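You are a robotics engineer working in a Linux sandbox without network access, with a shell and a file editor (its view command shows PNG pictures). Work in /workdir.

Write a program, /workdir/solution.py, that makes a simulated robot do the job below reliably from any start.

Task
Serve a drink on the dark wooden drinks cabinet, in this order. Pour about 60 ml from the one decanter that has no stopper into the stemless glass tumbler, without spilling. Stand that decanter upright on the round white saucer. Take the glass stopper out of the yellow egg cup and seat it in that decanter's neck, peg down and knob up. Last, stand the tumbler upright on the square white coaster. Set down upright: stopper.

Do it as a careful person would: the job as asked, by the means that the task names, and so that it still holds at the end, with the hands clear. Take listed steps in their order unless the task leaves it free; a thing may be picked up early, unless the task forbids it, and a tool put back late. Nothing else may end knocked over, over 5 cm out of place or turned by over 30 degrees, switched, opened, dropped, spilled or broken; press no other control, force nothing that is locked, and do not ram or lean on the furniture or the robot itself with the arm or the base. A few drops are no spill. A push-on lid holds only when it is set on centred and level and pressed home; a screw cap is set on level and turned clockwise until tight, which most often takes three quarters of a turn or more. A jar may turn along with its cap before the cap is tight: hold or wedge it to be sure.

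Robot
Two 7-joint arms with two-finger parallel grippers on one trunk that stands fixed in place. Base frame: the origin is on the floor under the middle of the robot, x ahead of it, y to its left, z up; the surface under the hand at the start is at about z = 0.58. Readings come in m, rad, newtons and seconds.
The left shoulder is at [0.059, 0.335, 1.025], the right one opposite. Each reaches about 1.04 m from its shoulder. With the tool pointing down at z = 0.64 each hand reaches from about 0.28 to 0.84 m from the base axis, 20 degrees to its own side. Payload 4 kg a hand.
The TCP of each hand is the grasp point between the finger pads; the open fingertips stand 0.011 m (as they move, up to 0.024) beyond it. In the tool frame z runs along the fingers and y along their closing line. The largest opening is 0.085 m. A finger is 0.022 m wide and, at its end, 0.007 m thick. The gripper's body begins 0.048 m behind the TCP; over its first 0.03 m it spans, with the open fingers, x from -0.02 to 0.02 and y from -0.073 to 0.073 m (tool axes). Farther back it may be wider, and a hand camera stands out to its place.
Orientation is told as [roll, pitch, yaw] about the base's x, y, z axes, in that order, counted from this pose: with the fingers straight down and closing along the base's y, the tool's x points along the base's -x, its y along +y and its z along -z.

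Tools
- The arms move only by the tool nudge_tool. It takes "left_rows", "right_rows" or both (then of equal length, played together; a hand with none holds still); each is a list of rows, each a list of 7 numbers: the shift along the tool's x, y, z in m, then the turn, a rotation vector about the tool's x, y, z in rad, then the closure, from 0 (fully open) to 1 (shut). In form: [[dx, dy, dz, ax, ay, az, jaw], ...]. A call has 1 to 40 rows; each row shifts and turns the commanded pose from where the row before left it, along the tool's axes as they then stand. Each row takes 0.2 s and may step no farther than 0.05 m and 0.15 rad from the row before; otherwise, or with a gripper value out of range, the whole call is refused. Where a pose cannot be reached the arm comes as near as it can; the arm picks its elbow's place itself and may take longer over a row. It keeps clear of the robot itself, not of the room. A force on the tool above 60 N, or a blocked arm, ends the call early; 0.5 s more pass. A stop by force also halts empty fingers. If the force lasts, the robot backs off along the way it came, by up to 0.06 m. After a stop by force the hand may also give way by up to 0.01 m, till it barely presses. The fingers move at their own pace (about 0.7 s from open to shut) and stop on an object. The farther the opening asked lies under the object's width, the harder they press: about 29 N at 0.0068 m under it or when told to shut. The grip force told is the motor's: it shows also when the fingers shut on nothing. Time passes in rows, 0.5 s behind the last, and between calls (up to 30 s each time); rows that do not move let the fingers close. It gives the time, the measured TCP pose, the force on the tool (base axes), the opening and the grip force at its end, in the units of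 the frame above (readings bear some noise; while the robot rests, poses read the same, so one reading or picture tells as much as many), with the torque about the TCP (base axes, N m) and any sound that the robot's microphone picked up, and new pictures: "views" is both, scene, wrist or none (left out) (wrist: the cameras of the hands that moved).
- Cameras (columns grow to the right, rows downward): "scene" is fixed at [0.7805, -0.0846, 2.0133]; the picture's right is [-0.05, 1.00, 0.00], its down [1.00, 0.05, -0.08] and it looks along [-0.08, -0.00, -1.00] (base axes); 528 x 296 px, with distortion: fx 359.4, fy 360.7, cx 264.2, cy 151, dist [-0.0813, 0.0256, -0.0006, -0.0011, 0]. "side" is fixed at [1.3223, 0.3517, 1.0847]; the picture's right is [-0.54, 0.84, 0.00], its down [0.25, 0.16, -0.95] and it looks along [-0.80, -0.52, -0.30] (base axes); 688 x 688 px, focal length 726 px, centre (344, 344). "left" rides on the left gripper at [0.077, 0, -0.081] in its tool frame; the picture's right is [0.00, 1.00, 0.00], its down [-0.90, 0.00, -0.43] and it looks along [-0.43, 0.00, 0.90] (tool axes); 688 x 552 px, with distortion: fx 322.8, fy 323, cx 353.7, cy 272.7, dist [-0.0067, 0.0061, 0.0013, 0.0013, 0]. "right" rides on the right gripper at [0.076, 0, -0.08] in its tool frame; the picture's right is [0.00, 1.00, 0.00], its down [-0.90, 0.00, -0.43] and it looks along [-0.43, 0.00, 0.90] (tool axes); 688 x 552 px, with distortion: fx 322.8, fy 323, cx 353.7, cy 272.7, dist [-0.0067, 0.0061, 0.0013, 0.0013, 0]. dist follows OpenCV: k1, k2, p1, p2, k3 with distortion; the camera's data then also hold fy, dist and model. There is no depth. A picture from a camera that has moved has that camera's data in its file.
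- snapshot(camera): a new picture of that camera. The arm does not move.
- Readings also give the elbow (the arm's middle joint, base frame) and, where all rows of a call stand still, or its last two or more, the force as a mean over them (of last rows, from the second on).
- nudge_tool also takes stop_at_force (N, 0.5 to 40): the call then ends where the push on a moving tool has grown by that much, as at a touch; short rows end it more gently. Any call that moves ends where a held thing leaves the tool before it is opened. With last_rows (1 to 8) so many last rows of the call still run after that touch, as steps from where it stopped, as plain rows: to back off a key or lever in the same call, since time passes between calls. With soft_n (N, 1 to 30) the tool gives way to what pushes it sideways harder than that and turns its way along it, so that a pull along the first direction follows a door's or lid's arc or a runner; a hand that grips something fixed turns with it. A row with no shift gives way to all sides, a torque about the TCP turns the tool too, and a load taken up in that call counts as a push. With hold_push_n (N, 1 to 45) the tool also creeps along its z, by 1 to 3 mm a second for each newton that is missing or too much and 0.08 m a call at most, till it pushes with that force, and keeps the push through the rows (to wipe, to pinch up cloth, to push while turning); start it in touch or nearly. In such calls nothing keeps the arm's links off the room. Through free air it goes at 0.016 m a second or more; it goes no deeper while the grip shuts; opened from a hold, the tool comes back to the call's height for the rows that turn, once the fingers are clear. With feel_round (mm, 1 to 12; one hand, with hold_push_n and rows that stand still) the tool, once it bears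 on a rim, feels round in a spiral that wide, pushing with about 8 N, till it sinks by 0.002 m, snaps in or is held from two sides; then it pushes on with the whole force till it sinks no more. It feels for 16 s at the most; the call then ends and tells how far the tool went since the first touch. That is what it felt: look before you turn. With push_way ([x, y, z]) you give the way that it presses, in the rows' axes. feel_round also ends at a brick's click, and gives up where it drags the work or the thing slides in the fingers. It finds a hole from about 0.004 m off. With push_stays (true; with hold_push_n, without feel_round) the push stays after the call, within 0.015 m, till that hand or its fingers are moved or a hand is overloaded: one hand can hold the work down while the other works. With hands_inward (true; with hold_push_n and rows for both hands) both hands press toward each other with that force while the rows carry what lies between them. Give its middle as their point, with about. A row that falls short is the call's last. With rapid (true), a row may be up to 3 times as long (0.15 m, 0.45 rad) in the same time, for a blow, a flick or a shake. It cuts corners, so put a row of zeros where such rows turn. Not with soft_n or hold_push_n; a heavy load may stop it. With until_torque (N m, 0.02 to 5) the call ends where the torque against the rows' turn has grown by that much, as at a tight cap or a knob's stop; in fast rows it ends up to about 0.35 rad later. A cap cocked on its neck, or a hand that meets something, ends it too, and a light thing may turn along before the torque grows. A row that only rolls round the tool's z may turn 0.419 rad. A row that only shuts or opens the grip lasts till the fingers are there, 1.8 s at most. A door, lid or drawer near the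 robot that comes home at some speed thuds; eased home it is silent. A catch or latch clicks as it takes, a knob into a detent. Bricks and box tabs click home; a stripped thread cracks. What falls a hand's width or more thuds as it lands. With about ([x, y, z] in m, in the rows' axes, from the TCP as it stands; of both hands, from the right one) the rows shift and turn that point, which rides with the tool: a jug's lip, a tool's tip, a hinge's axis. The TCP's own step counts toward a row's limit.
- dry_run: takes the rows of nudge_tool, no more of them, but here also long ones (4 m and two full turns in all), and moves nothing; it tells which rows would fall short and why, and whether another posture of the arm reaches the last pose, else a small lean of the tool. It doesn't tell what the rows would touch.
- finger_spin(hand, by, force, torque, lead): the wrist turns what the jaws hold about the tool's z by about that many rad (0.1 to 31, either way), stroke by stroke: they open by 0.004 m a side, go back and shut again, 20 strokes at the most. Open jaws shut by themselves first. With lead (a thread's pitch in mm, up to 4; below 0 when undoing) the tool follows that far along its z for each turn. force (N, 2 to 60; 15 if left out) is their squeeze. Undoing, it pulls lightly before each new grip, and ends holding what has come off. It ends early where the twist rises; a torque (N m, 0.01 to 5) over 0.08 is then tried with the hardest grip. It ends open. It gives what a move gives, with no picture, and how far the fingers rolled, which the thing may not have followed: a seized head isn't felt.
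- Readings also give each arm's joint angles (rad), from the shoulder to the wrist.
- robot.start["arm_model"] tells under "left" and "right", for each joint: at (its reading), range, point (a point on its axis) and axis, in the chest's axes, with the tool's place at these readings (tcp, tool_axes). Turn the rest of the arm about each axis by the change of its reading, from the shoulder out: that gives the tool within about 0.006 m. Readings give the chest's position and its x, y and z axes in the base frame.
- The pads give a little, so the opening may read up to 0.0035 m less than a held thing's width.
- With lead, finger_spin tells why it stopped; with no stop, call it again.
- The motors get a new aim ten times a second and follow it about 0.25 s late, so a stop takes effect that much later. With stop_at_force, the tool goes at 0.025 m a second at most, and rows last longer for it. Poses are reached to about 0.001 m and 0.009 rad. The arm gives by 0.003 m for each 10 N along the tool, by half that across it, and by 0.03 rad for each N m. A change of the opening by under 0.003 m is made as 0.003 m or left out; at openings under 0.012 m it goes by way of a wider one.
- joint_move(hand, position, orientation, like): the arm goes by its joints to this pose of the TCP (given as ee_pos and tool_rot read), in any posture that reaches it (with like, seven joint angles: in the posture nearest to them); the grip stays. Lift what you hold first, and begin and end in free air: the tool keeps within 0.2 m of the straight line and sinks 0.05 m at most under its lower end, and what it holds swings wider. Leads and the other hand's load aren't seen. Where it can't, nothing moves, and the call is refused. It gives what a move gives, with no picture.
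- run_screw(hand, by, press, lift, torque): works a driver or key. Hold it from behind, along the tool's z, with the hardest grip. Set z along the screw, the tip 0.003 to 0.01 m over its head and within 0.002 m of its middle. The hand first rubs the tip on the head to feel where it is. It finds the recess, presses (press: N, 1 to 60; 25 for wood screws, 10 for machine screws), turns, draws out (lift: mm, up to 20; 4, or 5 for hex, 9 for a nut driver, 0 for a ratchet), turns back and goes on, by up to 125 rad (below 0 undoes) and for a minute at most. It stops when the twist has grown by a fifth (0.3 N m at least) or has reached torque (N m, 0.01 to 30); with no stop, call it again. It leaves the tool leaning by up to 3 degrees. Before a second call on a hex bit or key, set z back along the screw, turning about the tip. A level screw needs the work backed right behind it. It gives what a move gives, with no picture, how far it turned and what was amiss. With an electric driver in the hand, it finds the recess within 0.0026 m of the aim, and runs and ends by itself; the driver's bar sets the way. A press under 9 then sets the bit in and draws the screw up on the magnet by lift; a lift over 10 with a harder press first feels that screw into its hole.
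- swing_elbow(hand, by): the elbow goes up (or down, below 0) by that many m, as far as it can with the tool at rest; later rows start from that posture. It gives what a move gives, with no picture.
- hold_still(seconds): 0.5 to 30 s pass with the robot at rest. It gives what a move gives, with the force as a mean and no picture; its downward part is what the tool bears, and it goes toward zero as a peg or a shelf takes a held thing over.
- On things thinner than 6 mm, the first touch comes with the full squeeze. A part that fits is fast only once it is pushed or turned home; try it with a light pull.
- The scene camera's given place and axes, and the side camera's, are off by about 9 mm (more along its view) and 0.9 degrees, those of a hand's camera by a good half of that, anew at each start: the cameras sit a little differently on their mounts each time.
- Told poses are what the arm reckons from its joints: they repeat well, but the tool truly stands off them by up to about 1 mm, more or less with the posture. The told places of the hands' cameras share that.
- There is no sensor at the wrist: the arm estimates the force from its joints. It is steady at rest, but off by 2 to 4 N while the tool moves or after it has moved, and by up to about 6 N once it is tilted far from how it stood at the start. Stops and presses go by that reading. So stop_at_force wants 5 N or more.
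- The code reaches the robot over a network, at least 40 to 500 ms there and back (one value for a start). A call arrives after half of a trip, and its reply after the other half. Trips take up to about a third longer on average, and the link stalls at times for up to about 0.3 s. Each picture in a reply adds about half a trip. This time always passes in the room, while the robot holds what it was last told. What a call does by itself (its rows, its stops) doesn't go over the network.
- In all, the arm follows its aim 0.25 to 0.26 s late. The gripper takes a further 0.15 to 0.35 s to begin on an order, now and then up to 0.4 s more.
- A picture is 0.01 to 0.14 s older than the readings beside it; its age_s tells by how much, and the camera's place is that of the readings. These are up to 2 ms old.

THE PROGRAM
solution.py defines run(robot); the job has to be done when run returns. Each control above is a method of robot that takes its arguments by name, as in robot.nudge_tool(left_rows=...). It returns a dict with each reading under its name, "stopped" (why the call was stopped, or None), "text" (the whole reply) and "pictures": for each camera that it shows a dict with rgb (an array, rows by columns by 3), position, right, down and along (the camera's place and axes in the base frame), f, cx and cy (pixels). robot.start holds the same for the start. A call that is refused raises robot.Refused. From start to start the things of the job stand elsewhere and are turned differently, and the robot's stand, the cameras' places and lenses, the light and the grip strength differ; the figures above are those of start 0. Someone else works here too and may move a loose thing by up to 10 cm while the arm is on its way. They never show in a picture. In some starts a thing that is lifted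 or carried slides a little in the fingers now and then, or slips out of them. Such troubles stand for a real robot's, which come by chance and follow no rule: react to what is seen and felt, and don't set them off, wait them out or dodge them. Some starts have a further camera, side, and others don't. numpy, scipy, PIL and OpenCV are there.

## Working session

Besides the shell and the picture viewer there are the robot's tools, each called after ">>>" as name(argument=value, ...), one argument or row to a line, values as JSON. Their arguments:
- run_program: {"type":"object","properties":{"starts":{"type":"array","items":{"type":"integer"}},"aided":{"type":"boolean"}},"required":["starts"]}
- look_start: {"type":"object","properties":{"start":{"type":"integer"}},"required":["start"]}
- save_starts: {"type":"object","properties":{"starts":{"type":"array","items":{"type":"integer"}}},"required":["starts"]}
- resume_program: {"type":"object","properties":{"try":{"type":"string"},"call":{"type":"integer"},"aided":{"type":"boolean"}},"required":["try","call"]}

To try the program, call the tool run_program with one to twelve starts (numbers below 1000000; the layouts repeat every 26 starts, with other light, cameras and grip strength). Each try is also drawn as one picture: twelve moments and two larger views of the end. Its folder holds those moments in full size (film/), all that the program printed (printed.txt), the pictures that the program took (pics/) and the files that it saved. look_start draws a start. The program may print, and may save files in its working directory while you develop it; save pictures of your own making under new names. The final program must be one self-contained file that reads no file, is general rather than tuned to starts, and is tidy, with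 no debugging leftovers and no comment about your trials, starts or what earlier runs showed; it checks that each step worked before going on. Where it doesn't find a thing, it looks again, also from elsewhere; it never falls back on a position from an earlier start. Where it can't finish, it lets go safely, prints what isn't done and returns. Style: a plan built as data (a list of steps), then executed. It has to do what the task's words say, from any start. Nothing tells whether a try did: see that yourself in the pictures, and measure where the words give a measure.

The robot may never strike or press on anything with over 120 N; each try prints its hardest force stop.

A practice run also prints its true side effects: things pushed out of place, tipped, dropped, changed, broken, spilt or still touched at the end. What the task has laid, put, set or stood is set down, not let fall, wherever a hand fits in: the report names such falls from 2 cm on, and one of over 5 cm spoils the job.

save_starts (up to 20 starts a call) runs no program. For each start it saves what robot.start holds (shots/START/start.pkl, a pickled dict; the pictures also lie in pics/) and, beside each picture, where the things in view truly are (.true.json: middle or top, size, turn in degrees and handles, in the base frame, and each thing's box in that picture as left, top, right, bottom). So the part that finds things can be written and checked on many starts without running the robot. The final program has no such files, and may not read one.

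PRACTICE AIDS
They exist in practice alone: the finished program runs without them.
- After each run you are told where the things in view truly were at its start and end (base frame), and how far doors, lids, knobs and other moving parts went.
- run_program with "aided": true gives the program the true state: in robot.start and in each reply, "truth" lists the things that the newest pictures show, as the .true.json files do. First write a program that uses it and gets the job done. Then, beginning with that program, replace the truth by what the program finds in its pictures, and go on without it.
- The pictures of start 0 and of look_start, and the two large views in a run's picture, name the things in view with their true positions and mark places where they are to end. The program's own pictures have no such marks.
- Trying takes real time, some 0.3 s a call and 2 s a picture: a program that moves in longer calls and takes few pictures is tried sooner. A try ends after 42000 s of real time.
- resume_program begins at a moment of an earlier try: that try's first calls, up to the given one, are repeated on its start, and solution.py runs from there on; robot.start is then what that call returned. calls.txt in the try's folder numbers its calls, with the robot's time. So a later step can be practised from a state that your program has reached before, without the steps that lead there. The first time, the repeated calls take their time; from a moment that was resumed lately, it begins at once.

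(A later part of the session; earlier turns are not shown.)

```bash
cd /workdir && cat src/e_plan.py src/f_hands.py
```

```text
# ------------------------------------------------------------------------------------ planning

Leg = namedtuple("Leg", "name position axes q")
LIP_RADIUS = 0.0215
SAG = 0.15                          # share of its tilt by which a decanter may hang back in the grip
# The lip's height over the tumbler's rim at each tilt of the hand.
POUR_PATH = ((0, 0.245), (30, 0.235), (55, 0.165), (75, 0.058), (86, 0.036), (114, 0.036))
CARRY_HEIGHTS = (0.035, 0.13)
LEVERS = np.array([0.8, 0.8, 0.5, 0.55, 0.3, 0.3, 0.12])      # about how far a radian of each joint moves the hand
TRAVEL_PRICE = 0.3
CAMERA_AT, CAMERA_LEAN = np.array([0.0765, 0.0, -0.081]), 0.444


def yawed(axes, degrees):
    return Rotation.from_euler("z", np.radians(degrees)[:, None]).as_matrix() @ axes


def apply(axes, vectors):
    return (axes @ vectors[..., None])[..., 0]


def spans(points, others):
    return np.sqrt(np.abs(dot(points, points)[..., None] - 2 * points @ others.T + dot(others, others)))


def righted(axes, up):
    """The nearest tool axes at which what is held, with this axis in the tool frame, is upright."""
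    return Rotation.from_rotvec(np.cross(apply(axes, up), UP)).as_matrix() @ axes


def pouring_pose(upright, foot, up, rim, side, tilt):
    """Tool poses that hold the lip over a tumbler's rim, rolled to one side from upright ones."""
    ahead = unit(upright[..., 2] * [1, 1, 0])
    mouth = np.cross(UP, ahead) * side
    lip = apply(upright, foot + DECANTER.profile[-1][0] * up) + LIP_RADIUS * mouth
    roll = Rotation.from_rotvec(np.cross(UP, mouth) * np.radians(tilt)).as_matrix()
    over = rim + np.interp(tilt, *np.transpose(POUR_PATH)) * UP - 0.010 * (mouth + ahead)
    return over - apply(roll, lip), roll @ upright


@dataclass
class Ways:
    """Motions of one arm that are tried side by side; the first axis of each array counts them."""
    q: np.ndarray
    position: np.ndarray
    axes: np.ndarray
    foot: np.ndarray                # of the thing in the hand, in the tool frame
    up: np.ndarray                  # its axis, in the tool frame
    cost: np.ndarray
    choice: np.ndarray              # what the last stage chose
    legs: tuple = ()

    def __len__(self):
        return len(self.cost)

    def __getitem__(self, index):
        arrays = (self.q, self.position, self.axes, self.foot, self.up, self.cost, self.choice)
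        legs = tuple(Leg(leg.name, *(a[index] for a in leg[1:])) for leg in self.legs)
        return Ways(*(a[index] for a in arrays), legs)

    def branch(self, *choices):
        """Each way once for each combination of the choices."""
        grid = np.array(list(product(*choices)), float).reshape(-1, len(choices))
        ways = self[np.repeat(np.arange(len(self)), len(grid))]
        return replace(ways, choice=np.tile(grid, (len(self), 1)))

    def best(self, count):
        """The cheapest ways, none of them much like another."""
        order = np.argsort(self.cost)
        kinds = np.column_stack([np.round(self.q / 0.2), np.round(self.up * 20)])[order]
        return self[order[np.sort(np.unique(kinds, axis=0, return_index=True)[1])[:count]]]

    def leg(self, name):
        return next(leg for leg in self.legs if leg.name == name)


class Planner:
    """Tries motions of one arm among the things and the other arm, and prices what gets through."""

    def __init__(self, arm, room, things, other_arm, held=None, opening=OPENING):
        self.arm, self.room, self.things, self.other_arm = arm, room, things, other_arm
        self.held, self.opening = held, opening

    def holding(self, thing):
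        return Planner(self.arm, self.room, [t for t in self.things if t is not thing], self.other_arm,
                       thing, GRASPS[thing.name].width)

    def load_points(self, ways, position, axes):
        """Points on the held thing, and where its weight acts."""
        up = apply(axes, ways.up)
        hanging = unit(up + SAG * (UP - up * up[:, 2:]))
        foot = position + apply(axes, ways.foot) + dot(ways.foot, ways.up)[:, None] * (hanging - up)
        across = unit(np.cross(hanging, axes[:, :, 1] + axes[:, :, 2]))
        frame = np.stack([across, np.cross(hanging, across), hanging], axis=1)
        heights, radii = np.transpose(self.held.shape.profile)
        rings = np.vstack([ring(np.interp(z, heights, radii), z, 9) for z in heights[-1] * np.array([0, 0.21, 0.42, 1])])
        return foot[:, None] + rings @ frame, foot + 0.25 * heights[-1] * hanging

    def strain(self, q, ways=None, near=()):
        """How close postures come to a collision, a joint's end and the torque limit: 1 is too close."""
        points, joints, tool = self.arm.forward(q)
        middles, radii = self.arm.balls(points, tool, self.opening)
        things = [t for t in self.things if t not in near]
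        gap = (self.room.distance(middles, things) - radii).min(axis=1)
        torque = np.zeros(len(q))
        if self.held:
            load, middle = self.load_points(ways, points[:, 7], tool)
            gap = np.minimum(gap, self.room.distance(load, things, cabinet=not near).min(axis=1))
            torque = self.arm.shoulder_torque(points, joints, GRASPS[self.held.name].weight, middle)
            middles, radii = np.concatenate([middles, load[:, ::4]], 1), np.concatenate([radii, np.full(9, 0.03)])
        for some in np.array_split(np.flatnonzero(gap > -0.01), 1 + len(q) * len(self.other_arm[1]) // 20000):
            between = spans(middles[some], self.other_arm[0]) - self.other_arm[1]
            gap[some] = np.minimum(gap[some], (between.min(axis=2) - radii).min(axis=1) - 0.03)
        return np.column_stack([(0.04 - gap) / 0.036, (0.5 - self.arm.range_left(q)) / 0.37,
                                (torque - SHOULDER_TORQUE + 4) / 4]).clip(0)

    def follow(self, ways, name, position, axes, near=(), borne=False):
        """The ways that get on to these poses in a straight line.

        Near are things that the hand comes close to by design; borne means that the cabinet bears the load.
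        """
        if not len(ways):
            return ways
        spin, shift = turn_between(ways.axes, axes), position - ways.position
        steps = 1 + int(max(np.linalg.norm(shift, axis=1).max() / 0.04, np.linalg.norm(spin, axis=1).max() / 0.14))
        limit = np.maximum(1, self.strain(ways.q, ways, near) * [1, 1, 0] + 0.02)
        alive, q, worst = np.arange(len(ways)), ways.q.copy(), np.zeros((len(ways), 3))
        for t in np.arange(1, steps + 1) / steps:
            some = replace(ways, legs=())[alive]
            q[alive], error = self.arm.approach(q[alive], some.position + t * shift[alive],
                                                some.axes @ Rotation.from_rotvec(t * spin[alive]).as_matrix())
            worst[alive] = np.maximum(worst[alive], self.strain(q[alive], some, near) * [1, 1, not borne])
            alive = alive[(error < 0.012) & (worst[alive] <= limit[alive]).all(axis=1)]
            if not len(alive):
                break
        cost = ways.cost + np.sum(worst ** 2, axis=1) + 0.06 * np.abs(q - ways.q).sum(axis=1)
        return replace(ways, q=q, position=position, axes=axes, cost=cost,
                       legs=ways.legs + (Leg(name, position, axes, q),))[alive]

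    def postures(self, name, position, axes, swivels, **fields):
        """Ways that begin at these poses, with the elbow at any of the swivels."""
        blank = np.zeros((len(position), 3))
        ways = Ways(**{"q": np.zeros((len(blank), 7)), "position": position, "axes": axes, "foot": blank,
                       "up": blank, "cost": blank[:, 0], "choice": blank, **fields}).branch(swivels, (0, 1))
        q, reached = self.arm.posture(ways.position, ways.axes, ways.choice[:, 0], ways.choice[:, 1] > 0)
        cost = ways.cost + 0.3 * (ways.choice[:, 0] / 90) ** 2 + 0.03 * np.abs(q[:, 4]) + 0.03 * np.abs(q[:, 6])
        ways = replace(ways, q=q, cost=cost, legs=(Leg(name, ways.position, ways.axes, q),))[reached]
        ways = ways[self.arm.range_left(ways.q) > 0.13]
        strain = self.strain(ways.q)
        return replace(ways, cost=ways.cost + np.sum(strain ** 2, axis=1))[(strain <= 1).all(axis=1)]

    def grasp(self, thing, bearer=None):
        """Legs 'before' and 'grasp'."""
        grasp, outward = GRASPS[thing.name], bearing(thing.foot - self.arm.shoulder)
        axes = np.array([facing(outward + a, dip) for a in range(-60, 61, 6) for dip in grasp.dips])
        up = axes[:, 2]
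        foot = [0, 0, grasp.short] - grasp.height * up
        before = thing.foot - apply(axes, foot) - 0.10 * axes[:, :, 2]
        empty = Planner(self.arm, self.room, self.things, self.other_arm, opening=grasp.opening)
        ways = empty.postures("before", before, axes, range(-135, 136, 15), foot=foot, up=up)
        return empty.follow(ways, "grasp", ways.position + 0.10 * ways.axes[:, :, 2], ways.axes, near=(thing, bearer))

    def lift(self, ways, bearer=None):
        """Legs 'draw' and 'lift'. A load too far out for the shoulder is first drawn nearer."""
        heavy = GRASPS[self.held.name].weight > 10 and bearer is None
        ways = ways.branch((0, 0.03, 0.06, 0.09) if heavy else (0,), (-25, 0, 25) if heavy else (0,), CARRY_HEIGHTS)
        ways = ways[(ways.choice[:, 0] > 0) | (ways.choice[:, 1] == 0)]
        inward = apply(yawed(np.eye(3), ways.choice[:, 1]), unit((self.arm.shoulder - ways.position) * [1, 1, 0]))
        ways.cost = ways.cost + 12 * ways.choice[:, 0]
        ways = self.follow(ways, "draw", ways.position + ways.choice[:, :1] * inward + 0.004 * UP, ways.axes,
                           near=(bearer,), borne=True)
        return self.follow(ways, "lift", ways.position + ways.choice[:, 2:] * UP, ways.axes, near=(bearer,))

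    def turned(self, ways, places, angles):
        """Upright tool axes that look past places by these angles, seen from the shoulder."""
        axes = righted(ways.axes, ways.up)
        outward, ahead = places - self.arm.shoulder, -axes[:, :, 1]
        now = np.degrees(np.arctan2(ahead[:, 1], ahead[:, 0])) - 90
        return yawed(axes, np.degrees(np.arctan2(outward[..., 1], outward[..., 0])) + angles - now)

    def pour(self, ways, tumbler):
        """Legs 'rise', 'over', 'tilt' and 'pour'; the ways end upright over the tumbler again."""
        rim = tumbler.foot + tumbler.height * UP
        ways = ways.branch(range(-75, 76, 15), (-1, 1))
        upright = self.turned(ways, rim, ways.choice[:, 0])
        height = pouring_pose(upright, ways.foot, ways.up, rim, ways.choice[:, 1:], 0)[0][:, 2:]
        ways = self.follow(ways, "rise", ways.position * [1, 1, 0] + height * UP, ways.axes)
        for tilt, _ in POUR_PATH:
            if not len(ways):
                return ways
            upright = ways.leg("over").axes if tilt else self.turned(ways, rim, ways.choice[:, 0])
            position, axes = pouring_pose(upright, ways.foot, ways.up, rim, ways.choice[:, 1:], tilt)
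            ways = self.follow(ways, "pour" if tilt > 80 else "tilt" if tilt else "over", position, axes,
                               near=(tumbler,) if tilt > 80 else ())
        over = ways.leg("over")
        return replace(ways, q=over.q, position=over.position, axes=over.axes)

    def set_down(self, ways, feet, bearer=None, prices=0.0):
        """Legs 'carry', 'above', 'down' and 'away', to one of the places for the held thing's foot."""
        ways = ways.branch(range(len(feet)), range(-60, 61, 10 if len(feet) == 1 else 20), CARRY_HEIGHTS)
        ways.cost = ways.cost + np.broadcast_to(prices, len(feet))[ways.choice[:, 0].astype(int)] + 2 * ways.choice[:, 2]
        ways = ways[np.isfinite(ways.cost)]

        def goal(some, rise):
            places = feet[some.choice[:, 0].astype(int)]
            axes = self.turned(some, places, some.choice[:, 1])
            return places - apply(axes, some.foot) + rise * UP, axes

        if len(ways):
            height = np.maximum(goal(ways, ways.choice[:, 2:])[0][:, 2:], ways.position[:, 2:])
            ways = self.follow(ways, "carry", ways.position * [1, 1, 0] + height * UP, ways.axes)
        if len(ways):
            ways = self.follow(ways, "above", *goal(ways, ways.choice[:, 2:]))
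        if len(ways):
            ways = self.follow(ways, "down", *goal(ways, 0.0), near=(bearer,))
        empty = Planner(self.arm, self.room, self.things, self.other_arm, opening=GRASPS[self.held.name].opening)
        return empty.follow(ways, "away", ways.position - 0.10 * ways.axes[:, :, 2], ways.axes, near=(bearer,))

    def swept(self, ways, *names):
        """Balls along these legs of the first of the ways."""
        corners = np.array([leg.q[0] for leg in ways.legs if leg.name in names])
        q = np.vstack([corners[:1]] + [np.linspace(a, b, 2 + int(np.abs(b - a).max() / 0.15))[1:]
                                       for a, b in zip(corners, corners[1:])])
        return self.body(q, ways[np.zeros(len(q), int)])

    def body(self, q, ways=None):
        """Balls that cover the arm and its load in all these postures."""
        points, _, tool = self.arm.forward(q)
        middles, radii = self.arm.balls(points, tool, self.opening)
        if self.held:
            load = self.load_points(ways, points[:, 7], tool)[0].reshape(len(q), 4, -1, 3)
            middles = np.concatenate([middles, load.mean(axis=2)], axis=1)
            radii = np.concatenate([radii, np.linalg.norm(load[0, :, 0] - load[0].mean(axis=1), axis=1)])
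        balls = np.column_stack([middles.reshape(-1, 3), np.tile(radii, len(q))])
        balls = balls[np.unique(np.round(balls / [0.03, 0.03, 0.03, 0.01]), axis=0, return_index=True)[1]]
        return balls[:, :3], balls[:, 3]

    def views(self, target, dips, distances, subjects=(), hiders=None, rolls=(0, 90, -90, 180)):
        """Ways with one leg, 'view': the hand's camera looks at the target past whatever may hide it."""
        outward = bearing(target - self.arm.shoulder)
        cameras = [(facing(outward + a, dip), far) for a, dip, far in product(range(-120, 121, 15), dips, distances)]
        eyes = np.array([target - far * axes[:, 2] for axes, far in cameras])
        sight = eyes[:, None] + np.linspace(0.1, 0.9, 17)[:, None] * (target - eyes)[:, None]
        middles, radii = self.other_arm if hiders is None else hiders
        past = np.minimum(self.room.distance(sight, [t for t in self.things if t not in subjects], cabinet=False),
                          (spans(sight, middles) - radii).min(axis=2)).min(axis=1)
        poses = [(eye, axes @ turn([0, 0, roll]) @ turn([0, CAMERA_LEAN, 0]),
                  30 * max(0.04 - gap, 0) + 4 * (far - distances[0]) + 0.1 * abs(roll))
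                 for (axes, far), eye, gap in zip(cameras, eyes, past) if gap > 0.01 for roll in np.radians(rolls)]
        eyes, axes, cost = (np.array([pose[i] for pose in poses]).reshape(-1, *size) for i, size in enumerate(((3,), (3, 3), ())))
        return self.postures("view", eyes - axes @ CAMERA_AT, axes, range(-90, 91, 30), cost=cost)

    def transit(self, start, ways, chance):
        """Postures with free straight lines between them, from start to the beginning of a way; and that way."""
        ends = np.vstack([start, ways.legs[0].q])
        least = (ways.cost + TRAVEL_PRICE * spans(ends[1:] * LEVERS, ends[:1] * LEVERS)[:, 0]).min()
        for count in (0, 400, 1500):
            between = start + chance.uniform(0, 1, (count, 1)) * (ends[chance.integers(1, len(ends), count)] - start)
            between += chance.uniform(0.1, 1, (count, 1)) * chance.normal(size=(count, 7))
            nodes = np.vstack([ends, between[(self.strain(between) < 0.5).all(axis=1)]])
            lengths = spans(nodes * LEVERS, nodes * LEVERS)
            linked = lengths <= np.sort(lengths, axis=1)[:, min(6, len(nodes) - 1), None]
            linked[0], linked[np.arange(len(nodes)), 1 + lengths[:, 1:len(ends)].argmin(axis=1)] = True, True
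            a, b = np.nonzero(np.triu(linked | linked.T, 1))
            strain = self.strain(nodes)
            limit, worst = np.maximum(0.75, np.maximum(strain[a], strain[b]) + 0.02), np.zeros(len(a))
            for t in sorted(np.arange(1, 64) / 64, key=lambda t: t.as_integer_ratio()[1]):
                due = np.flatnonzero((worst < np.inf) & (lengths[a, b] > 0.015 * t.as_integer_ratio()[1]))
                strain = self.strain(nodes[a[due]] + t * (nodes[b[due]] - nodes[a[due]]))
                worst[due] = np.where((strain <= limit[due]).all(axis=1), np.maximum(worst[due], strain[:, 0]), np.inf)
            graph = np.full(lengths.shape, np.inf)
            graph[a, b] = TRAVEL_PRICE * lengths[a, b] + 0.3 * worst ** 2 + 0.05
            costs, before = dijkstra(graph, directed=False, indices=0, return_predecessors=True)
            costs = costs[1:len(ends)] + ways.cost
            if costs.min() < (np.inf if count else least + 0.6):
                route = [1 + np.argmin(costs)]
                while route[0]:
                    route.insert(0, before[route[0]])
                return nodes[route], ways[[route[-1] - 1]]
        raise Trouble("there is no free path")


# ------------------------------------------------------------------------------------ the controls

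ROW_TIME = 0.2


class Hands:
    """The robot's controls, in the base frame, and its newest readings."""

    def __init__(self, robot):
        self.robot, self.readings = robot, dict(robot.start)
        self.arms = {hand: Arm(robot.start["arm_model"][hand], np.array(robot.start["chest position"])) for hand in HANDS}
        self.closure = dict.fromkeys(HANDS, 0.0)

    def call(self, control, **arguments):
        try:
            reply = getattr(self.robot, control)(**arguments)
        except self.robot.Refused as refusal:
            raise Trouble(f"{control} was refused: {refusal}") from None
        self.readings.update(reply)
        return reply

    def joints(self, hand):
        return np.array(self.readings[hand + "_joint angles"])

    def pose(self, hand):
        return np.array(self.readings[hand + "_ee_pos"]), axes_of(self.readings[hand + "_tool_rot"])

    def width(self, hand):
        return self.readings[hand + "_gripper_width"]

    def wait(self, seconds):
        self.call("hold_still", seconds=seconds)

    def grip(self, hand, opening):
        self.closure[hand] = float(np.clip(1 - opening / OPENING, 0, 1))
        self.call("nudge_tool", **{hand + "_rows": [[0.0] * 6 + [self.closure[hand]]]})

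    def trace(self, hand, poses, **options):
        """One row to each of the poses. Tells why the robot stopped early, if it did."""
        (position, axes), rows = self.pose(hand), []
        for next_position, next_axes in poses:
            rows.append([*map(float, (next_position - position) @ axes), *map(float, turn_between(axes, next_axes)),
                         self.closure[hand]])
            position, axes = next_position, next_axes
        return self.call("nudge_tool", **{hand + "_rows": rows}, **options)["stopped"]

    def line(self, hand, position, axes, speed):
        """Poses on a straight line from where the tool is, with a soft start and end."""
        start, start_axes = self.pose(hand)
        spin = turn_between(start_axes, axes)
        count = 1 + int(max(np.linalg.norm(position - start), 0.25 * np.linalg.norm(spin)) / (speed * ROW_TIME))
        shares = (1 - np.cos(np.linspace(0, np.pi, min(count, 39) + 2)[1:])) / 2
        return [(start + t * (position - start), start_axes @ turn(t * spin)) for t in shares]

    def glide(self, hand, position, axes, speed=0.08, slack=0.02):
        """Move the tool straight to a pose."""
        stopped = self.trace(hand, self.line(hand, position, axes, speed))
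        if stopped or np.linalg.norm(self.pose(hand)[0] - position) > slack:
            raise Trouble(f"the {hand} hand did not get there: {stopped or 'it fell short'}")

    def touch(self, hand, position, axes, force, speed=0.02):
        """Move the tool straight toward a pose, and tell whether it met something on the way."""
        return bool(self.trace(hand, self.line(hand, position, axes, speed), stop_at_force=force))

    def swing(self, hand, route):
        """Take the empty hand through these postures, in pieces so short that it keeps to the line."""
        for start, end in zip(route, route[1:]):
            for q in np.linspace(start, end, 1 + int(np.ceil(np.abs((end - start) * LEVERS).max() / 0.6 - 0.005)))[1:]:
                position, axes = self.arms[hand].pose(q)
                reply = self.call("joint_move", hand=hand, position=position.tolist(),
                                  orientation=angles_of(axes).tolist(), like=q.tolist())
                if reply["stopped"] or np.abs(self.joints(hand) - q).max() > 0.15:
                    raise Trouble(f"the {hand} arm did not get there: {reply['stopped'] or 'it took another posture'}")

    def picture(self, camera):
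        picture = self.call("snapshot", camera=camera)["pictures"][camera]
        return dict(picture, camera=camera)
```

```bash
cd /workdir && cat src/g_eyes.py src/h_job.py
```

```text
# ------------------------------------------------------------------------------------ finding things

CABINET_TOP = Slab(CABINET, 0.0, "wood", step=0.03)
# Edges of the open fingers' pads in the tool frame, each from one corner to another.
PAD_EDGES = np.array([[(x0, side * y0, z0), (x1, side * y1, z1)] for side in (-1, 1) for x0, y0, z0, x1, y1, z1 in (
    (0.011, 0.0433, -0.0255, 0.011, 0.0433, 0.009), (0.011, 0.0485, -0.0255, 0.011, 0.0485, 0.009),
    (0.011, 0.0433, -0.0255, 0.011, 0.0485, -0.0255), (0.011, 0.0433, 0.009, 0.011, 0.0485, 0.009),
    (0.011, 0.0425, 0.009, -0.011, 0.0425, 0.009), (-0.011, 0.0425, -0.015, -0.011, 0.0425, 0.009))])


def pads(position, axes, eye):
    """The outline of the open fingers' pads, for each of these places of the tool."""
    start, end = np.moveaxis(PAD_EDGES @ axes.T, 1, 0)[:, :, None]
    points = position[:, None] + (start + Round.shares(10)[:, None] * (end - start)).reshape(-1, 3)
    return points, np.cross(np.repeat(end - start, 10, axis=1).reshape(-1, 3), eye - points), np.ones(points.shape[:2], bool)


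pads.colour = None
BALL = np.vstack([ring(np.cos(a), np.sin(a), 10) for a in np.linspace(-1.2, 1.2, 5)])


def gripper_parts(width):
    """Corners of the convex parts of a gripper, in the tool frame."""
    y = width / 2
    tip = np.sqrt(0.057 ** 2 - (y - 0.005) ** 2) - 0.032
    sections = ((0.0115, ((y - 0.001, tip), (y + 0.008, tip), (y + 0.013, tip - 0.04), (y - 0.001, tip - 0.04))),
                (0.0195, ((y + 0.002, tip - 0.04), (y + 0.014, tip - 0.045), (0.02, -0.08), (0.006, -0.075))),
                (0.0135, ((y + 0.014, tip - 0.035), (y + 0.026, tip - 0.04), (0.07, -0.08), (0.05, -0.085))),
                (0.02, ((0, -0.054), (0.025, -0.054), (0.04, -0.085), (0, -0.085))))
    return [np.array([(x, side * y, z) for x in (-half, half) for y, z in corners])
            for half, corners in sections for side in (-1, 1)]


def on_top(values, z=TOP):
    return np.column_stack([values[:, :2], np.full(len(values), z)])


class Eyes:
    """Finds the things in pictures, and learns how each camera really sits on its mount."""

    def __init__(self, hands):
        self.hands, self.room = hands, None
        self.mounts = {camera: np.zeros(6) for camera in (*HANDS, "scene")}

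    def look(self, camera):
        """A new view, with what the arms hide in it."""
        picture, hiders = self.hands.picture(camera), []
        for hand in HANDS:
            position, axes = self.hands.pose(hand)
            hiders += [position + part @ axes.T for part in gripper_parts(self.hands.width(hand))]
            if hand != camera:
                points, _, tool = self.hands.arms[hand].forward(self.hands.joints(hand)[None])
                middles, radii = Arm.balls(points, tool, 0.0)
                hiders += [middle + radius * BALL for middle, radius in zip(middles[0], radii) if radius > 0.025]
        if camera in HANDS:
            position, axes = self.hands.pose(camera)
            picture["position"] = position + axes @ CAMERA_AT
        view = View(picture, self.mounts, hiders)
        view.tool = self.hands.pose(camera) if camera in HANDS and self.hands.width(camera) > OPENING - 0.001 else None
        return view

    def place(self, shape, views, about, reach, others=()):
        """The best match of an upright thing beside others, within reach of a place and at its height: score and foot."""
        outline = shape.outline

        def score(values, coarse):
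            feet = on_top(values, about[2])
            axis = np.column_stack([np.cos(values[:, 2]), np.sin(values[:, 2])]) if values.shape[1] > 2 else UP
            fit = np.full(len(feet), -1.0)
            gaps = [np.hypot(*(feet - t.foot)[:, :2].T) - 0.75 * (t.shape.bulk[0][0] + shape.bulk[0][0]) for t in others]
            some = np.flatnonzero(np.min([self.room.inside(feet) + 0.02] + gaps, axis=0) > 0)
            if len(some):
                fit[some] = match(outline, feet[some], axis if axis is UP else axis[some], views, coarse)[0]
            return fit

        turned = isinstance(outline, Slab)
        step = min(0.01 if outline.colour else 0.006, reach / 2)
        count = round(reach / step)
        fit, best = search(score, [*about[:2], *[0] * turned], (step, step, 0.22)[:2 + turned], (count, count, 3)[:2 + turned],
                           rivals=1 + min(count // 4, 4))
        return fit, at_height(best, about[2])

    def find_cabinet(self, views):
        """Find the cabinet's top: anywhere at first, later near where it was found before."""
        def score(values, coarse):
            return match(CABINET_TOP, on_top(values), np.column_stack([np.cos(values[:, 2]), np.sin(values[:, 2])]),
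                         views, coarse)[0]

        if self.room:
            fit, best = search(score, [*self.room.middle[:2], np.radians(self.room.heading)], (0.015, 0.015, 0.025), (4, 4, 2), 0.001)
        else:
            fit, best = search(score, (0.7, 0, 0), (0.05, 0.05, 0.09), (8, 14, 18), 0.002, rivals=4)
        if fit < 0.15:
            raise Trouble("the cabinet is not to be seen")
        heading = np.degrees(best[2])
        self.room = Room(best[:2], heading if level(heading)[:2] @ best[:2] > 0 else heading + 180)
        return self.room

    def calibrate(self, views, things, reach):
        """Fit the cameras' mounts, and the things' places, to where each view shows them and the hand's own pads."""
        marks = []                  # view, number of the thing, points about it, and their pixels
        for view in views:
            for number, thing in enumerate(things):
                fit, foot = self.place(thing.shape, [view], thing.foot, reach * (2 if view.camera == "scene" else 1))
                if fit > thing.shape.clear:
                    middle = (0.5 * thing.height + foot[2] - TOP) * UP[None]
                    marks.append((view, number, middle, view.project(at_height(foot, TOP) + middle)[0]))
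            if view.tool:
                (position, axes), bare = view.tool, view.bare()
                fit, seen_at = search(lambda places, coarse: match(pads, places, axes, [bare], coarse)[0],
                                      position, [0.004] * 3, 5, 0.0001, rivals=3)
                corners = PAD_EDGES[:, 0].reshape(2, -1, 3).mean(axis=1) @ axes.T
                if fit > 0.25:
                    marks.append((view, len(things), position + corners, view.project(seen_at + corners)[0]))
        cameras = list(self.mounts)

        def misses(values):
            mounts, feet = values[:6 * len(cameras)].reshape(-1, 6), on_top(values[6 * len(cameras):].reshape(-1, 2))
            feet = np.vstack([feet, np.zeros(3)])
            return np.concatenate([((view.project(feet[number] + points, mounts[cameras.index(view.camera)])[0] - pixels)
                                    / (1.5 if number == len(things) else 0.5)).ravel() for view, number, points, pixels in marks]
                                  + [(mounts / np.repeat([0.015, 0.012], 3)).ravel(), (values - start) / 0.1])

        start = np.concatenate([*self.mounts.values(), *(thing.foot[:2] for thing in things)])
        values = least_squares(misses, start, loss="soft_l1", x_scale=0.001).x
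        self.mounts.update(zip(cameras, values[:6 * len(cameras)].reshape(-1, 6)))
        for thing, foot in zip(things, on_top(values[6 * len(cameras):].reshape(-1, 2))):
            thing.foot = at_height(foot, thing.foot[2])
        for view in views:
            view.mask()

    def find_decanter(self, views, others):
        """The clearest decanter beside the others, of whatever height: its match, how well a knob matches on it, itself."""
        _, about = self.place(decanter_shape(0.19, False), views, self.room.place(0, 0), CABINET[1] + 0.05, others)
        fit, foot, height = max(((*self.place(decanter_shape(height, False), views, about, 0.006), height)
                                 for height in np.arange(0.171, 0.225, 0.005)), key=lambda found: found[0])
        knobs = foot + (height - PEG + np.linspace(-0.004, 0.006, 6))[:, None] * UP
        knob = match(Round(ball=(*KNOB, 200), step=0.004), knobs, UP, views, 0.002)[0].max()
        return fit, knob, Thing(decanter_shape(height, True), foot)

    def find_all(self, views):
        """Everything on the cabinet, from views that cover its top."""
        def find(shape):
            fit, foot = self.place(shape, views, self.room.place(0, 0), CABINET[1] + 0.05, things)
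            return fit, Thing(shape, foot)

        things = []
        for shape in (SAUCER, COASTER, EGG_CUP):
            things.append(find(shape)[1])
        self.calibrate(views, things, 0.03)
        self.find_cabinet(views)
        openness = {}
        while len(things) < 12:
            fit, knob, thing = self.find_decanter(views, things)
            if fit < thing.shape.clear:
                break
            things.append(thing)
            openness[thing] = self.place(DECANTER, views, thing.foot, 0.006)[0] - knob
        print(openness.values())
        if max(openness.values(), default=0) > 0.1:
            max(openness, key=openness.get).shape = DECANTER
        for shape, most in ((TUMBLER, 1), (GLASS, 8)):
            for _ in range(most):
                fit, thing = find(shape)
                if fit < shape.clear:
                    break
                things.append(thing)
        things.append(Thing(STOPPER, self.place(STOPPER, views, things[2].foot + SEATS["egg cup"] * UP, 0.012)[1]))
        self.calibrate(views, [t for t in things if t.shape is not EGG_CUP], 0.008)
        return things

    def see_in_hand(self, hold, views):
        """Correct how a held thing sits in the fingers, where it may have slid or swung. Returns how well it matches."""
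        position, axes = self.hands.pose(hold.hand)
        closing = np.array([0.0, 1.0, 0.0])
        across = unit(np.cross(closing, hold.up))

        def seats(values):
            swing = Rotation.from_rotvec(values[:, 2:] @ [closing, across])
            return swing.apply(hold.foot + values[:, :2] @ [hold.up, across]), swing.apply(hold.up)

        def score(values, coarse):
            foot, up = seats(values)
            fit = match(hold.thing.shape.outline, position + foot @ axes.T, up @ axes.T, views, coarse)[0]
            return fit - 0.01 * np.linalg.norm(values / (0.008, 0.004, 0.08, 0.04), axis=1)

        fit, best = search(score, np.zeros(4), (0.003, 0.003, 0.03, 0.03), (5, 3, 5, 2), rivals=3)
        hold.foot, hold.up = (a[0] for a in seats(best[None]))
        return fit


# ------------------------------------------------------------------------------------ the job

NOBODY = (np.array([[-5.0, 0.0, 0.0]]), np.zeros(1))        # balls of an arm that is out of the way
DETOUR = 3.5                                                # price of setting a thing down on the way


@dataclass
class Hold:
    hand: str
    thing: Thing
    foot: np.ndarray                # in the tool frame
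    up: np.ndarray
    width: float
    bearer: Thing                   # what it was taken from, while it is still there
    lifted: bool = False


class Option(namedtuple("Option", "hand ways bearer")):
    """The ways in which one hand can move a thing onto a bearer (None for the cabinet)."""

    @property
    def cost(self):
        return self.ways.cost.min(initial=np.inf)


def cheapest(options):
    return min(options, key=lambda option: option.cost)


class Moved(Trouble):
    """A thing is not where it was when the motion was planned."""


def other(hand):
    return HANDS[hand == "left"]


def joined(*balls):
    return tuple(np.concatenate(part) for part in zip(*balls))


class Job:
    def __init__(self, robot):
        self.hands = Hands(robot)
        self.eyes = Eyes(self.hands)
        self.chance = np.random.default_rng(0)
        self.room, self.things, self.hold = None, [], None
        self.poured = 0.0

    # ---- what is known

    def thing(self, name):
        return next(t for t in self.things if t.name == name)

    def bearer_of(self, thing):
        """The thing that this one stands on, or None for the cabinet."""
        below = [t for t in self.things if t is not thing and t.name in SEATS and apart(t.foot, thing.foot) < 0.03
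                 and t.foot[2] < thing.foot[2] - 0.002]
        return max(below, key=lambda t: t.foot[2], default=None)

    def seat(self, bearer):
        return bearer.foot + SEATS[bearer.name] * UP

    def planner(self, hand, others=NOBODY, things=None):
        """A planner for a hand as if it were empty."""
        things = [t for t in things or self.things if not (self.hold and t is self.hold.thing)]
        return Planner(self.hands.arms[hand], self.room, things, others, opening=self.hands.width(hand))

    def loaded(self, hand):
        """A planner for a hand as it is."""
        planner = self.planner(hand)
        return planner.holding(self.hold.thing) if self.hold and self.hold.hand == hand else planner

    def present(self, hand):
        """The one way that consists of staying as the arm is."""
        q, (position, axes) = self.hands.joints(hand), self.hands.pose(hand)
        held = (self.hold.foot, self.hold.up) if self.hold and self.hold.hand == hand else (UP, UP)
        arrays = [np.array([a]) for a in (q, position, axes, *held, 0.0, 0.0)]
        return Ways(*arrays, legs=(Leg("now", arrays[1], arrays[2], arrays[0]),))

    def body(self, hand):
        now = self.present(hand)
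        return self.loaded(hand).body(now.q, now)

    def free_spots(self, thing, count):
        """Open places on the cabinet that both arms get to best, and a price for each."""
        radius = thing.shape.bulk[0][0]
        spots = self.room.spots(0.03, radius + 0.025)
        gap = self.room.distance(spots + 0.004 * UP, [t for t in self.things if t is not thing], cabinet=False) - radius
        reach = np.sort([np.linalg.norm((spots - arm.shoulder)[:, :2], axis=1) for arm in self.hands.arms.values()], axis=0)
        prices = 10 * np.maximum(reach[1] - 0.78, 0) + 8 * np.abs(reach[0] - 0.68) + 25 * np.maximum(0.06 - gap, 0)
        prices += self.chance.uniform(0, 0.2, len(spots))
        chosen = []
        for i in np.argsort(prices):
            if gap[i] > 0.02 and len(chosen) < count and all(apart(spots[i], spots[j]) > 0.055 for j in chosen):
                chosen.append(i)
        return spots[chosen].reshape(-1, 3), prices[chosen] - min(prices[chosen], default=0)

    # ---- moving an empty hand

    def travel(self, hand, ways):
        """Take an empty hand to the first leg of the best of these ways that it can get to; returns that way."""
        planner, start = self.planner(hand, self.body(other(hand))), self.hands.joints(hand)
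        ways = ways[planner.strain(ways.legs[0].q)[:, 0] <= 1]
        if not len(ways):
            raise Trouble(f"there is no room for the {hand} hand")
        route, way = planner.transit(start, ways.best(24), self.chance)
< truncated lines 301-329 >
...0, v)) for v in np.arange(-0.4, 0.41, 0.1)]
        pictures = []
        for v_left, v_right in ((0.3, -0.25), (0.1, 0.0), (-0.1, 0.25)):
            for hand, v in zip(HANDS, (v_left, v_right)):
                planner = self.planner(hand, self.body(other(hand)))
                views = planner.views(self.room.place(0, v), (50, 60, 70), (0.48, 0.55), self.things, rolls=(0, 180))
                if len(views):
                    self.travel(hand, views)
                    pictures.append(self.hands.picture(hand))
        self.room, self.things = self.eyes.find_all(pictures)

    def confirm(self, thing, cameras, tolerance=0.012):
        """Look whether a thing is still in its place, and correct that place."""
        before = thing.foot.copy()
        self.eyes.find_again(thing, self.things, [self.hands.picture(camera) for camera in cameras])
        if apart(before, thing.foot) > tolerance:
            raise Moved(f"the {thing.name} has moved")
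        return thing.foot - before

    # ---- taking and setting down

    def fetching(self, thing, things):
        """For each hand that may take or has the thing: a planner that holds it, and the ways up to having it lifted."""
        if self.hold and self.hold.thing is thing:
            planner, now = self.planner(self.hold.hand, things=things).holding(thing), self.present(self.hold.hand)
            return [(self.hold.hand, planner, now if self.hold.lifted else planner.lift(now, self.hold.bearer))]
        bearer, planners = self.bearer_of(thing), [self.planner(hand, things=things) for hand in HANDS]
        return [(hand, planner.holding(thing), planner.holding(thing).lift(planner.grasp(thing, bearer).best(250), bearer))
                for hand, planner in zip(HANDS, planners)]

    def delivery(self, thing, things, bearer, places=None, prices=0.0):
        """The best option to set a thing on a bearer, or on one of some places of the cabinet."""
        places = np.array([self.seat(bearer)]) if bearer else places
        return cheapest(Option(hand, planner.set_down(ways.best(60), places, bearer, prices), bearer)
                        for hand, planner, ways in self.fetching(thing, things))

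    def imagined(self, thing, spot):
        """A thing as if it stood on a spot, and all things with it."""
        moved = Thing(thing.shape, spot)
        return moved, [moved if t is thing else t for t in self.things]

    def take(self, hand, thing, ways):
        """Grasp a thing as one of these ways begins."""
        grasp, ways = GRASPS[thing.name], ways.best(40)
        planner = self.planner(hand)
        self.park(hand)
        watched = self.watch(other(hand), thing.foot + 0.5 * thing.height * UP, (thing, self.bearer_of(thing)),
                             planner.swept(ways, "before", "grasp"))
        cameras = HANDS if watched else (hand,)
        self.hands.grip(hand, grasp.opening)
        way = self.travel(hand, ways[[0]])
        _, position, axes, _ = (a[0] for a in way.leg("grasp"))
        position = position + self.confirm(thing, cameras)
        self.hands.glide(hand, position - 0.05 * axes[:, 2], axes)
        position = position + self.confirm(thing, cameras, 0.006)
        self.hands.glide(hand, position - 0.045 * axes[:, 2], axes)
        met = self.hands.touch(hand, position, axes, force=10)
        if not met:
            self.hands.grip(hand, 0.0)
        if met or abs(self.hands.width(hand) - grasp.width) > 0.006:
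            self.let_go(hand, grasp.opening)
            raise Trouble(f"the {thing.name} did not come between the fingers")
        position, axes = self.hands.pose(hand)
        self.hold = Hold(hand, thing, (thing.foot - position) @ axes, UP @ axes, self.hands.width(hand), self.bearer_of(thing))
        self.eyes.see_in_hand(self.hold, self.hands.picture(hand))

    def let_go(self, hand, opening):
        """Open the fingers and draw them back."""
        self.hands.grip(hand, opening)
        self.hold = None
        position, axes = self.hands.pose(hand)
        self.hands.glide(hand, position - 0.10 * axes[:, 2], axes, speed=0.05)

    def carry(self, way, *names):
        """Move the held thing along these legs of a way, and make sure that it stays in the hand."""
        hold = self.hold
        for leg in way.legs:
            if leg.name in names and (np.linalg.norm(leg.position[0] - self.hands.pose(hold.hand)[0]) > 0.003 or leg.name in ("above", "over")):
                self.hands.glide(hold.hand, leg.position[0], leg.axes[0], speed=0.025 if leg.name == "draw" else 0.07)
                self.check_hold()
        hold.lifted = True

    def check_hold(self):
        hold = self.hold
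        if self.hands.width(hold.hand) < hold.width - 0.008:
            self.let_go(hold.hand, GRASPS[hold.thing.name].opening)
            raise Trouble(f"the {hold.thing.name} slipped out of the fingers")

    def put(self, way, bearer):
        """Set the held thing down as a way has it, on a bearer or on the cabinet."""
        hand, thing = self.hold.hand, self.hold.thing
        planner, down = self.loaded(hand), way.leg("down")
        place = down.position[0] + down.axes[0] @ way.foot[0]
        watched = self.watch(other(hand), place + 0.01 * UP, (bearer,), planner.swept(way, *(leg.name for leg in way.legs)),
                             hiders=self.planner(hand).swept(way, "above", "down"))
        cameras = (other(hand),) if watched else ("scene",)
        if bearer:
            place = place + self.confirm(bearer, cameras)
        self.carry(way, "draw", "lift", "carry", "above")
        if bearer:
            place = place + self.confirm(bearer, cameras)
        self.eyes.see_in_hand(self.hold, self.hands.picture(hand))
        for rise in (0.015, 0.008):
            axes = righted(self.hands.pose(hand)[1], self.hold.up)
            position = place - axes @ self.hold.foot
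            self.hands.glide(hand, position + rise * UP, axes, speed=0.04)
        self.hands.picture(other(hand))
        met = self.hands.touch(hand, position - 0.008 * UP, axes, force=6, speed=0.008)
        self.check_hold()
        print("touch", thing.name, met, np.round((self.hands.pose(hand)[0] - position) * 1000, 1), self.hands.readings[hand + "_ft_force"])
        thing.foot = place
        self.let_go(hand, GRASPS[thing.name].opening)
        self.confirm(thing, HANDS if watched else (hand,))

    def move(self, thing, choose):
        """Take a thing, unless it is in hand, and set it down; choose gives the option to go by."""
        while True:
            option = choose()
            print("move", thing.name, option.hand, "on", option.bearer and option.bearer.name, round(option.cost, 2))
            if not len(option.ways):
                raise Trouble(f"no way to move the {thing.name}")
            if self.hold:
                return self.put(option.ways.best(1), option.bearer)
            self.take(option.hand, thing, option.ways)

    def set_aside(self, thing):
        self.move(thing, lambda: self.delivery(thing, self.things, None, *self.free_spots(thing, 6)))

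    def toward(self, thing, bearer):
        """The best option to bring a thing onto a bearer, or else to where it can be taken anew for that."""
        direct = self.delivery(thing, self.things, bearer)
        if direct.cost < DETOUR + 1.5 or thing.shape is STOPPER:
            return direct
        spots, prices = self.free_spots(thing, 5)
        prices = prices + DETOUR + [self.delivery(*self.imagined(thing, spot), bearer).cost for spot in spots]
        return cheapest([direct, self.delivery(thing, self.things, None, spots, prices)])

    def stand(self, thing, on):
        """Stand a thing on another one."""
        thing, bearer = self.thing(thing), self.thing(on)
        if self.hold and self.hold.thing is not thing:
            self.set_aside(self.hold.thing)
        for _ in range(3):
            self.move(thing, lambda: self.toward(thing, bearer))
            if self.bearer_of(thing) is bearer and apart(thing.foot, bearer.foot) < 0.012:
                return
        raise Trouble(f"the {thing.name} does not stand on the {bearer.name}")

    # ---- pouring

    def gauging(self, hand, planner, way, tumbler):
        """What the views of the other hand have to meet, to see the level while this way of pouring is gone."""
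        return dict(target=tumbler.foot + 0.03 * UP, subjects=(tumbler,), dips=(28, 36, 44), distances=(0.28, 0.34, 0.42),
                    clear_of=planner.swept(way, "over", "tilt", "pour"), hiders=planner.swept(way, "pour"))

    def pouring(self, tumbler, things):
        """The best option to pour into a tumbler, with the other hand watching, and to set the decanter down."""
        decanter, saucer, options = self.thing("decanter"), self.thing("saucer"), []
        for hand, planner, ways in self.fetching(decanter, things):
            ways, watched = planner.pour(ways.best(80), tumbler), np.zeros(0)
            price = np.full(len(ways), np.inf)
            for _ in range(8):
                untried = np.isinf(price) & ~np.isin(np.arange(len(ways)), watched)
                if not untried.any() or ways.cost[untried].min() > (ways.cost + price).min():
                    break
                first = np.flatnonzero(untried)[np.argmin(ways.cost[untried])]
                alike = (ways.choice == ways.choice[first]).all(axis=1)
                needs = self.gauging(hand, planner, ways[[first]], tumbler)
                views = self.planner(other(hand), needs.pop("clear_of"), things).views(**needs)
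                price[alike], watched = views.cost.min(initial=np.inf), np.append(watched, np.flatnonzero(alike))
            ways = replace(ways, cost=ways.cost + price)[np.isfinite(price)].best(60)
            spots, prices = self.free_spots(decanter, 4)
            options += [Option(hand, planner.set_down(ways, np.array([self.seat(saucer)]), saucer), saucer),
                        Option(hand, planner.set_down(ways.best(20), spots, None, prices + DETOUR + 0.5), None)]
        return cheapest(options)

    def make_room(self, cost):
        """Move the tumbler to where the pouring costs much less than this, if there is such a place. Tells if it did."""
        tumbler = self.thing("tumbler")
        spots, prices = self.free_spots(tumbler, 6)
        prices = prices + DETOUR + [self.pouring(*self.imagined(tumbler, spot)).cost for spot in spots]
        choose = partial(self.delivery, tumbler, self.things, None, spots, prices)
        if choose().cost >= cost:
            return False
        self.move(tumbler, choose)
        return True

    def pour(self, ml):
        """Pour from the open decanter into the tumbler."""
        decanter, tumbler = self.thing("decanter"), self.thing("tumbler")
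        if self.hold and self.hold.thing is not decanter:
            self.set_aside(self.hold.thing)
        while True:
            option = self.pouring(tumbler, self.things)
            print("pour plan", option.hand, round(option.cost, 2), option.bearer and option.bearer.name)
            if not self.hold and option.cost > DETOUR + 4 and self.make_room(option.cost):
                continue
            if not len(option.ways):
                self.set_aside(decanter)
                raise Trouble("no way to pour from where the things stood")
            if self.hold:
                break
            self.take(option.hand, decanter, option.ways)
        hand, way, planner = option.hand, option.ways.best(1), self.loaded(option.hand)
        legs = ("now", "draw", "lift", "rise", "over")
        if self.watch(other(hand), tumbler.foot + 0.05 * UP, (tumbler,), planner.swept(way, *legs), planner.swept(way, "over")):
            self.confirm(tumbler, (other(hand),))
        self.carry(way, *legs)
        if not self.watch(other(hand), **self.gauging(hand, planner, way, tumbler)):
            raise Trouble("the free hand cannot watch the tumbler")
        self.confirm(tumbler, (other(hand),))
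        self.eyes.see_in_hand(self.hold, self.hands.picture(hand))
        over, last = way.leg("over"), way.leg("pour")
        side = -np.sign(np.cross(over.axes[0] @ way.up[0], last.axes[0] @ way.up[0]) @ over.axes[0][:, 2])
        upright = righted(over.axes[0], self.hold.up)
        self.tilt = 0.0

        def tip(tilt, speed):
            count = min(40, 1 + int(abs(tilt - self.tilt) / (speed * ROW_TIME)))
            shares = (1 - np.cos(np.linspace(0, np.pi, count + 1)[1:])) / 2
            rim = tumbler.foot + tumbler.height * UP
            stopped = self.hands.trace(hand, [pouring_pose(upright, self.hold.foot, self.hold.up, rim, side, t)
                                              for t in self.tilt + shares * (tilt - self.tilt)])
            self.tilt = tilt
            if stopped:
                raise Trouble(f"the pouring hand was stopped: {stopped}")

        try:
            tip(55, 12)
            self.confirm(tumbler, (other(hand),))
            tip(78, 8)
            self.meter(tip, hand, tumbler, ml)
        finally:
            tip(min(self.tilt, 55), 12)
            tip(0, 12)
        self.check_hold()

    def meter(self, tip, hand, tumbler, ml):
        gauge = self.eyes.gauge(tumbler, self.hands.picture(other(hand)))
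        self.hands.picture(hand)
        onset = None
        while self.tilt < 113:
            tip(self.tilt + (1.5 if onset is None else 1.0), 3)
            self.hands.wait(1.0 if onset is None else 3)
            seen = gauge(self.hands.picture(other(hand)))
            print("tilt", self.tilt, round(seen, 3), self.hands.width(hand))
            if onset is None and seen > 0.05:
                onset = self.tilt
                self.hands.picture(hand)
            if onset and self.tilt >= onset + 4:
                break
        tip(self.tilt - 5, 8)
        for _ in range(3):
            self.hands.picture(other(hand))
            self.hands.wait(1.0)

    def finish(self):
        """Take the hands away."""
        for hand in HANDS:
            self.park(hand)


Step = namedtuple("Step", "text action arguments")
PLAN = [
    Step("find the things on the cabinet", Job.survey, {}),
    Step("pour about 60 ml into the tumbler", Job.pour, dict(ml=60)),
    Step("stand the decanter on the saucer", Job.stand, dict(thing="decanter", on="saucer")),
    Step("seat the stopper in the decanter", Job.stand, dict(thing="stopper", on="decanter")),
    Step("stand the tumbler on the coaster", Job.stand, dict(thing="tumbler", on="coaster")),
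    Step("take the hands clear", Job.finish, {}),
]


def run(robot):
    job = Job(robot)
    for number, step in enumerate(PLAN):
        for _ in range(5):
            try:
                step.action(job, **step.arguments)
                print("done:", step.text)
                break
            except Trouble as trouble:
                print(f"{step.text}: {trouble}")
        else:
            print("not done:", "; ".join(step.text for step in PLAN[number:]))
            return
```

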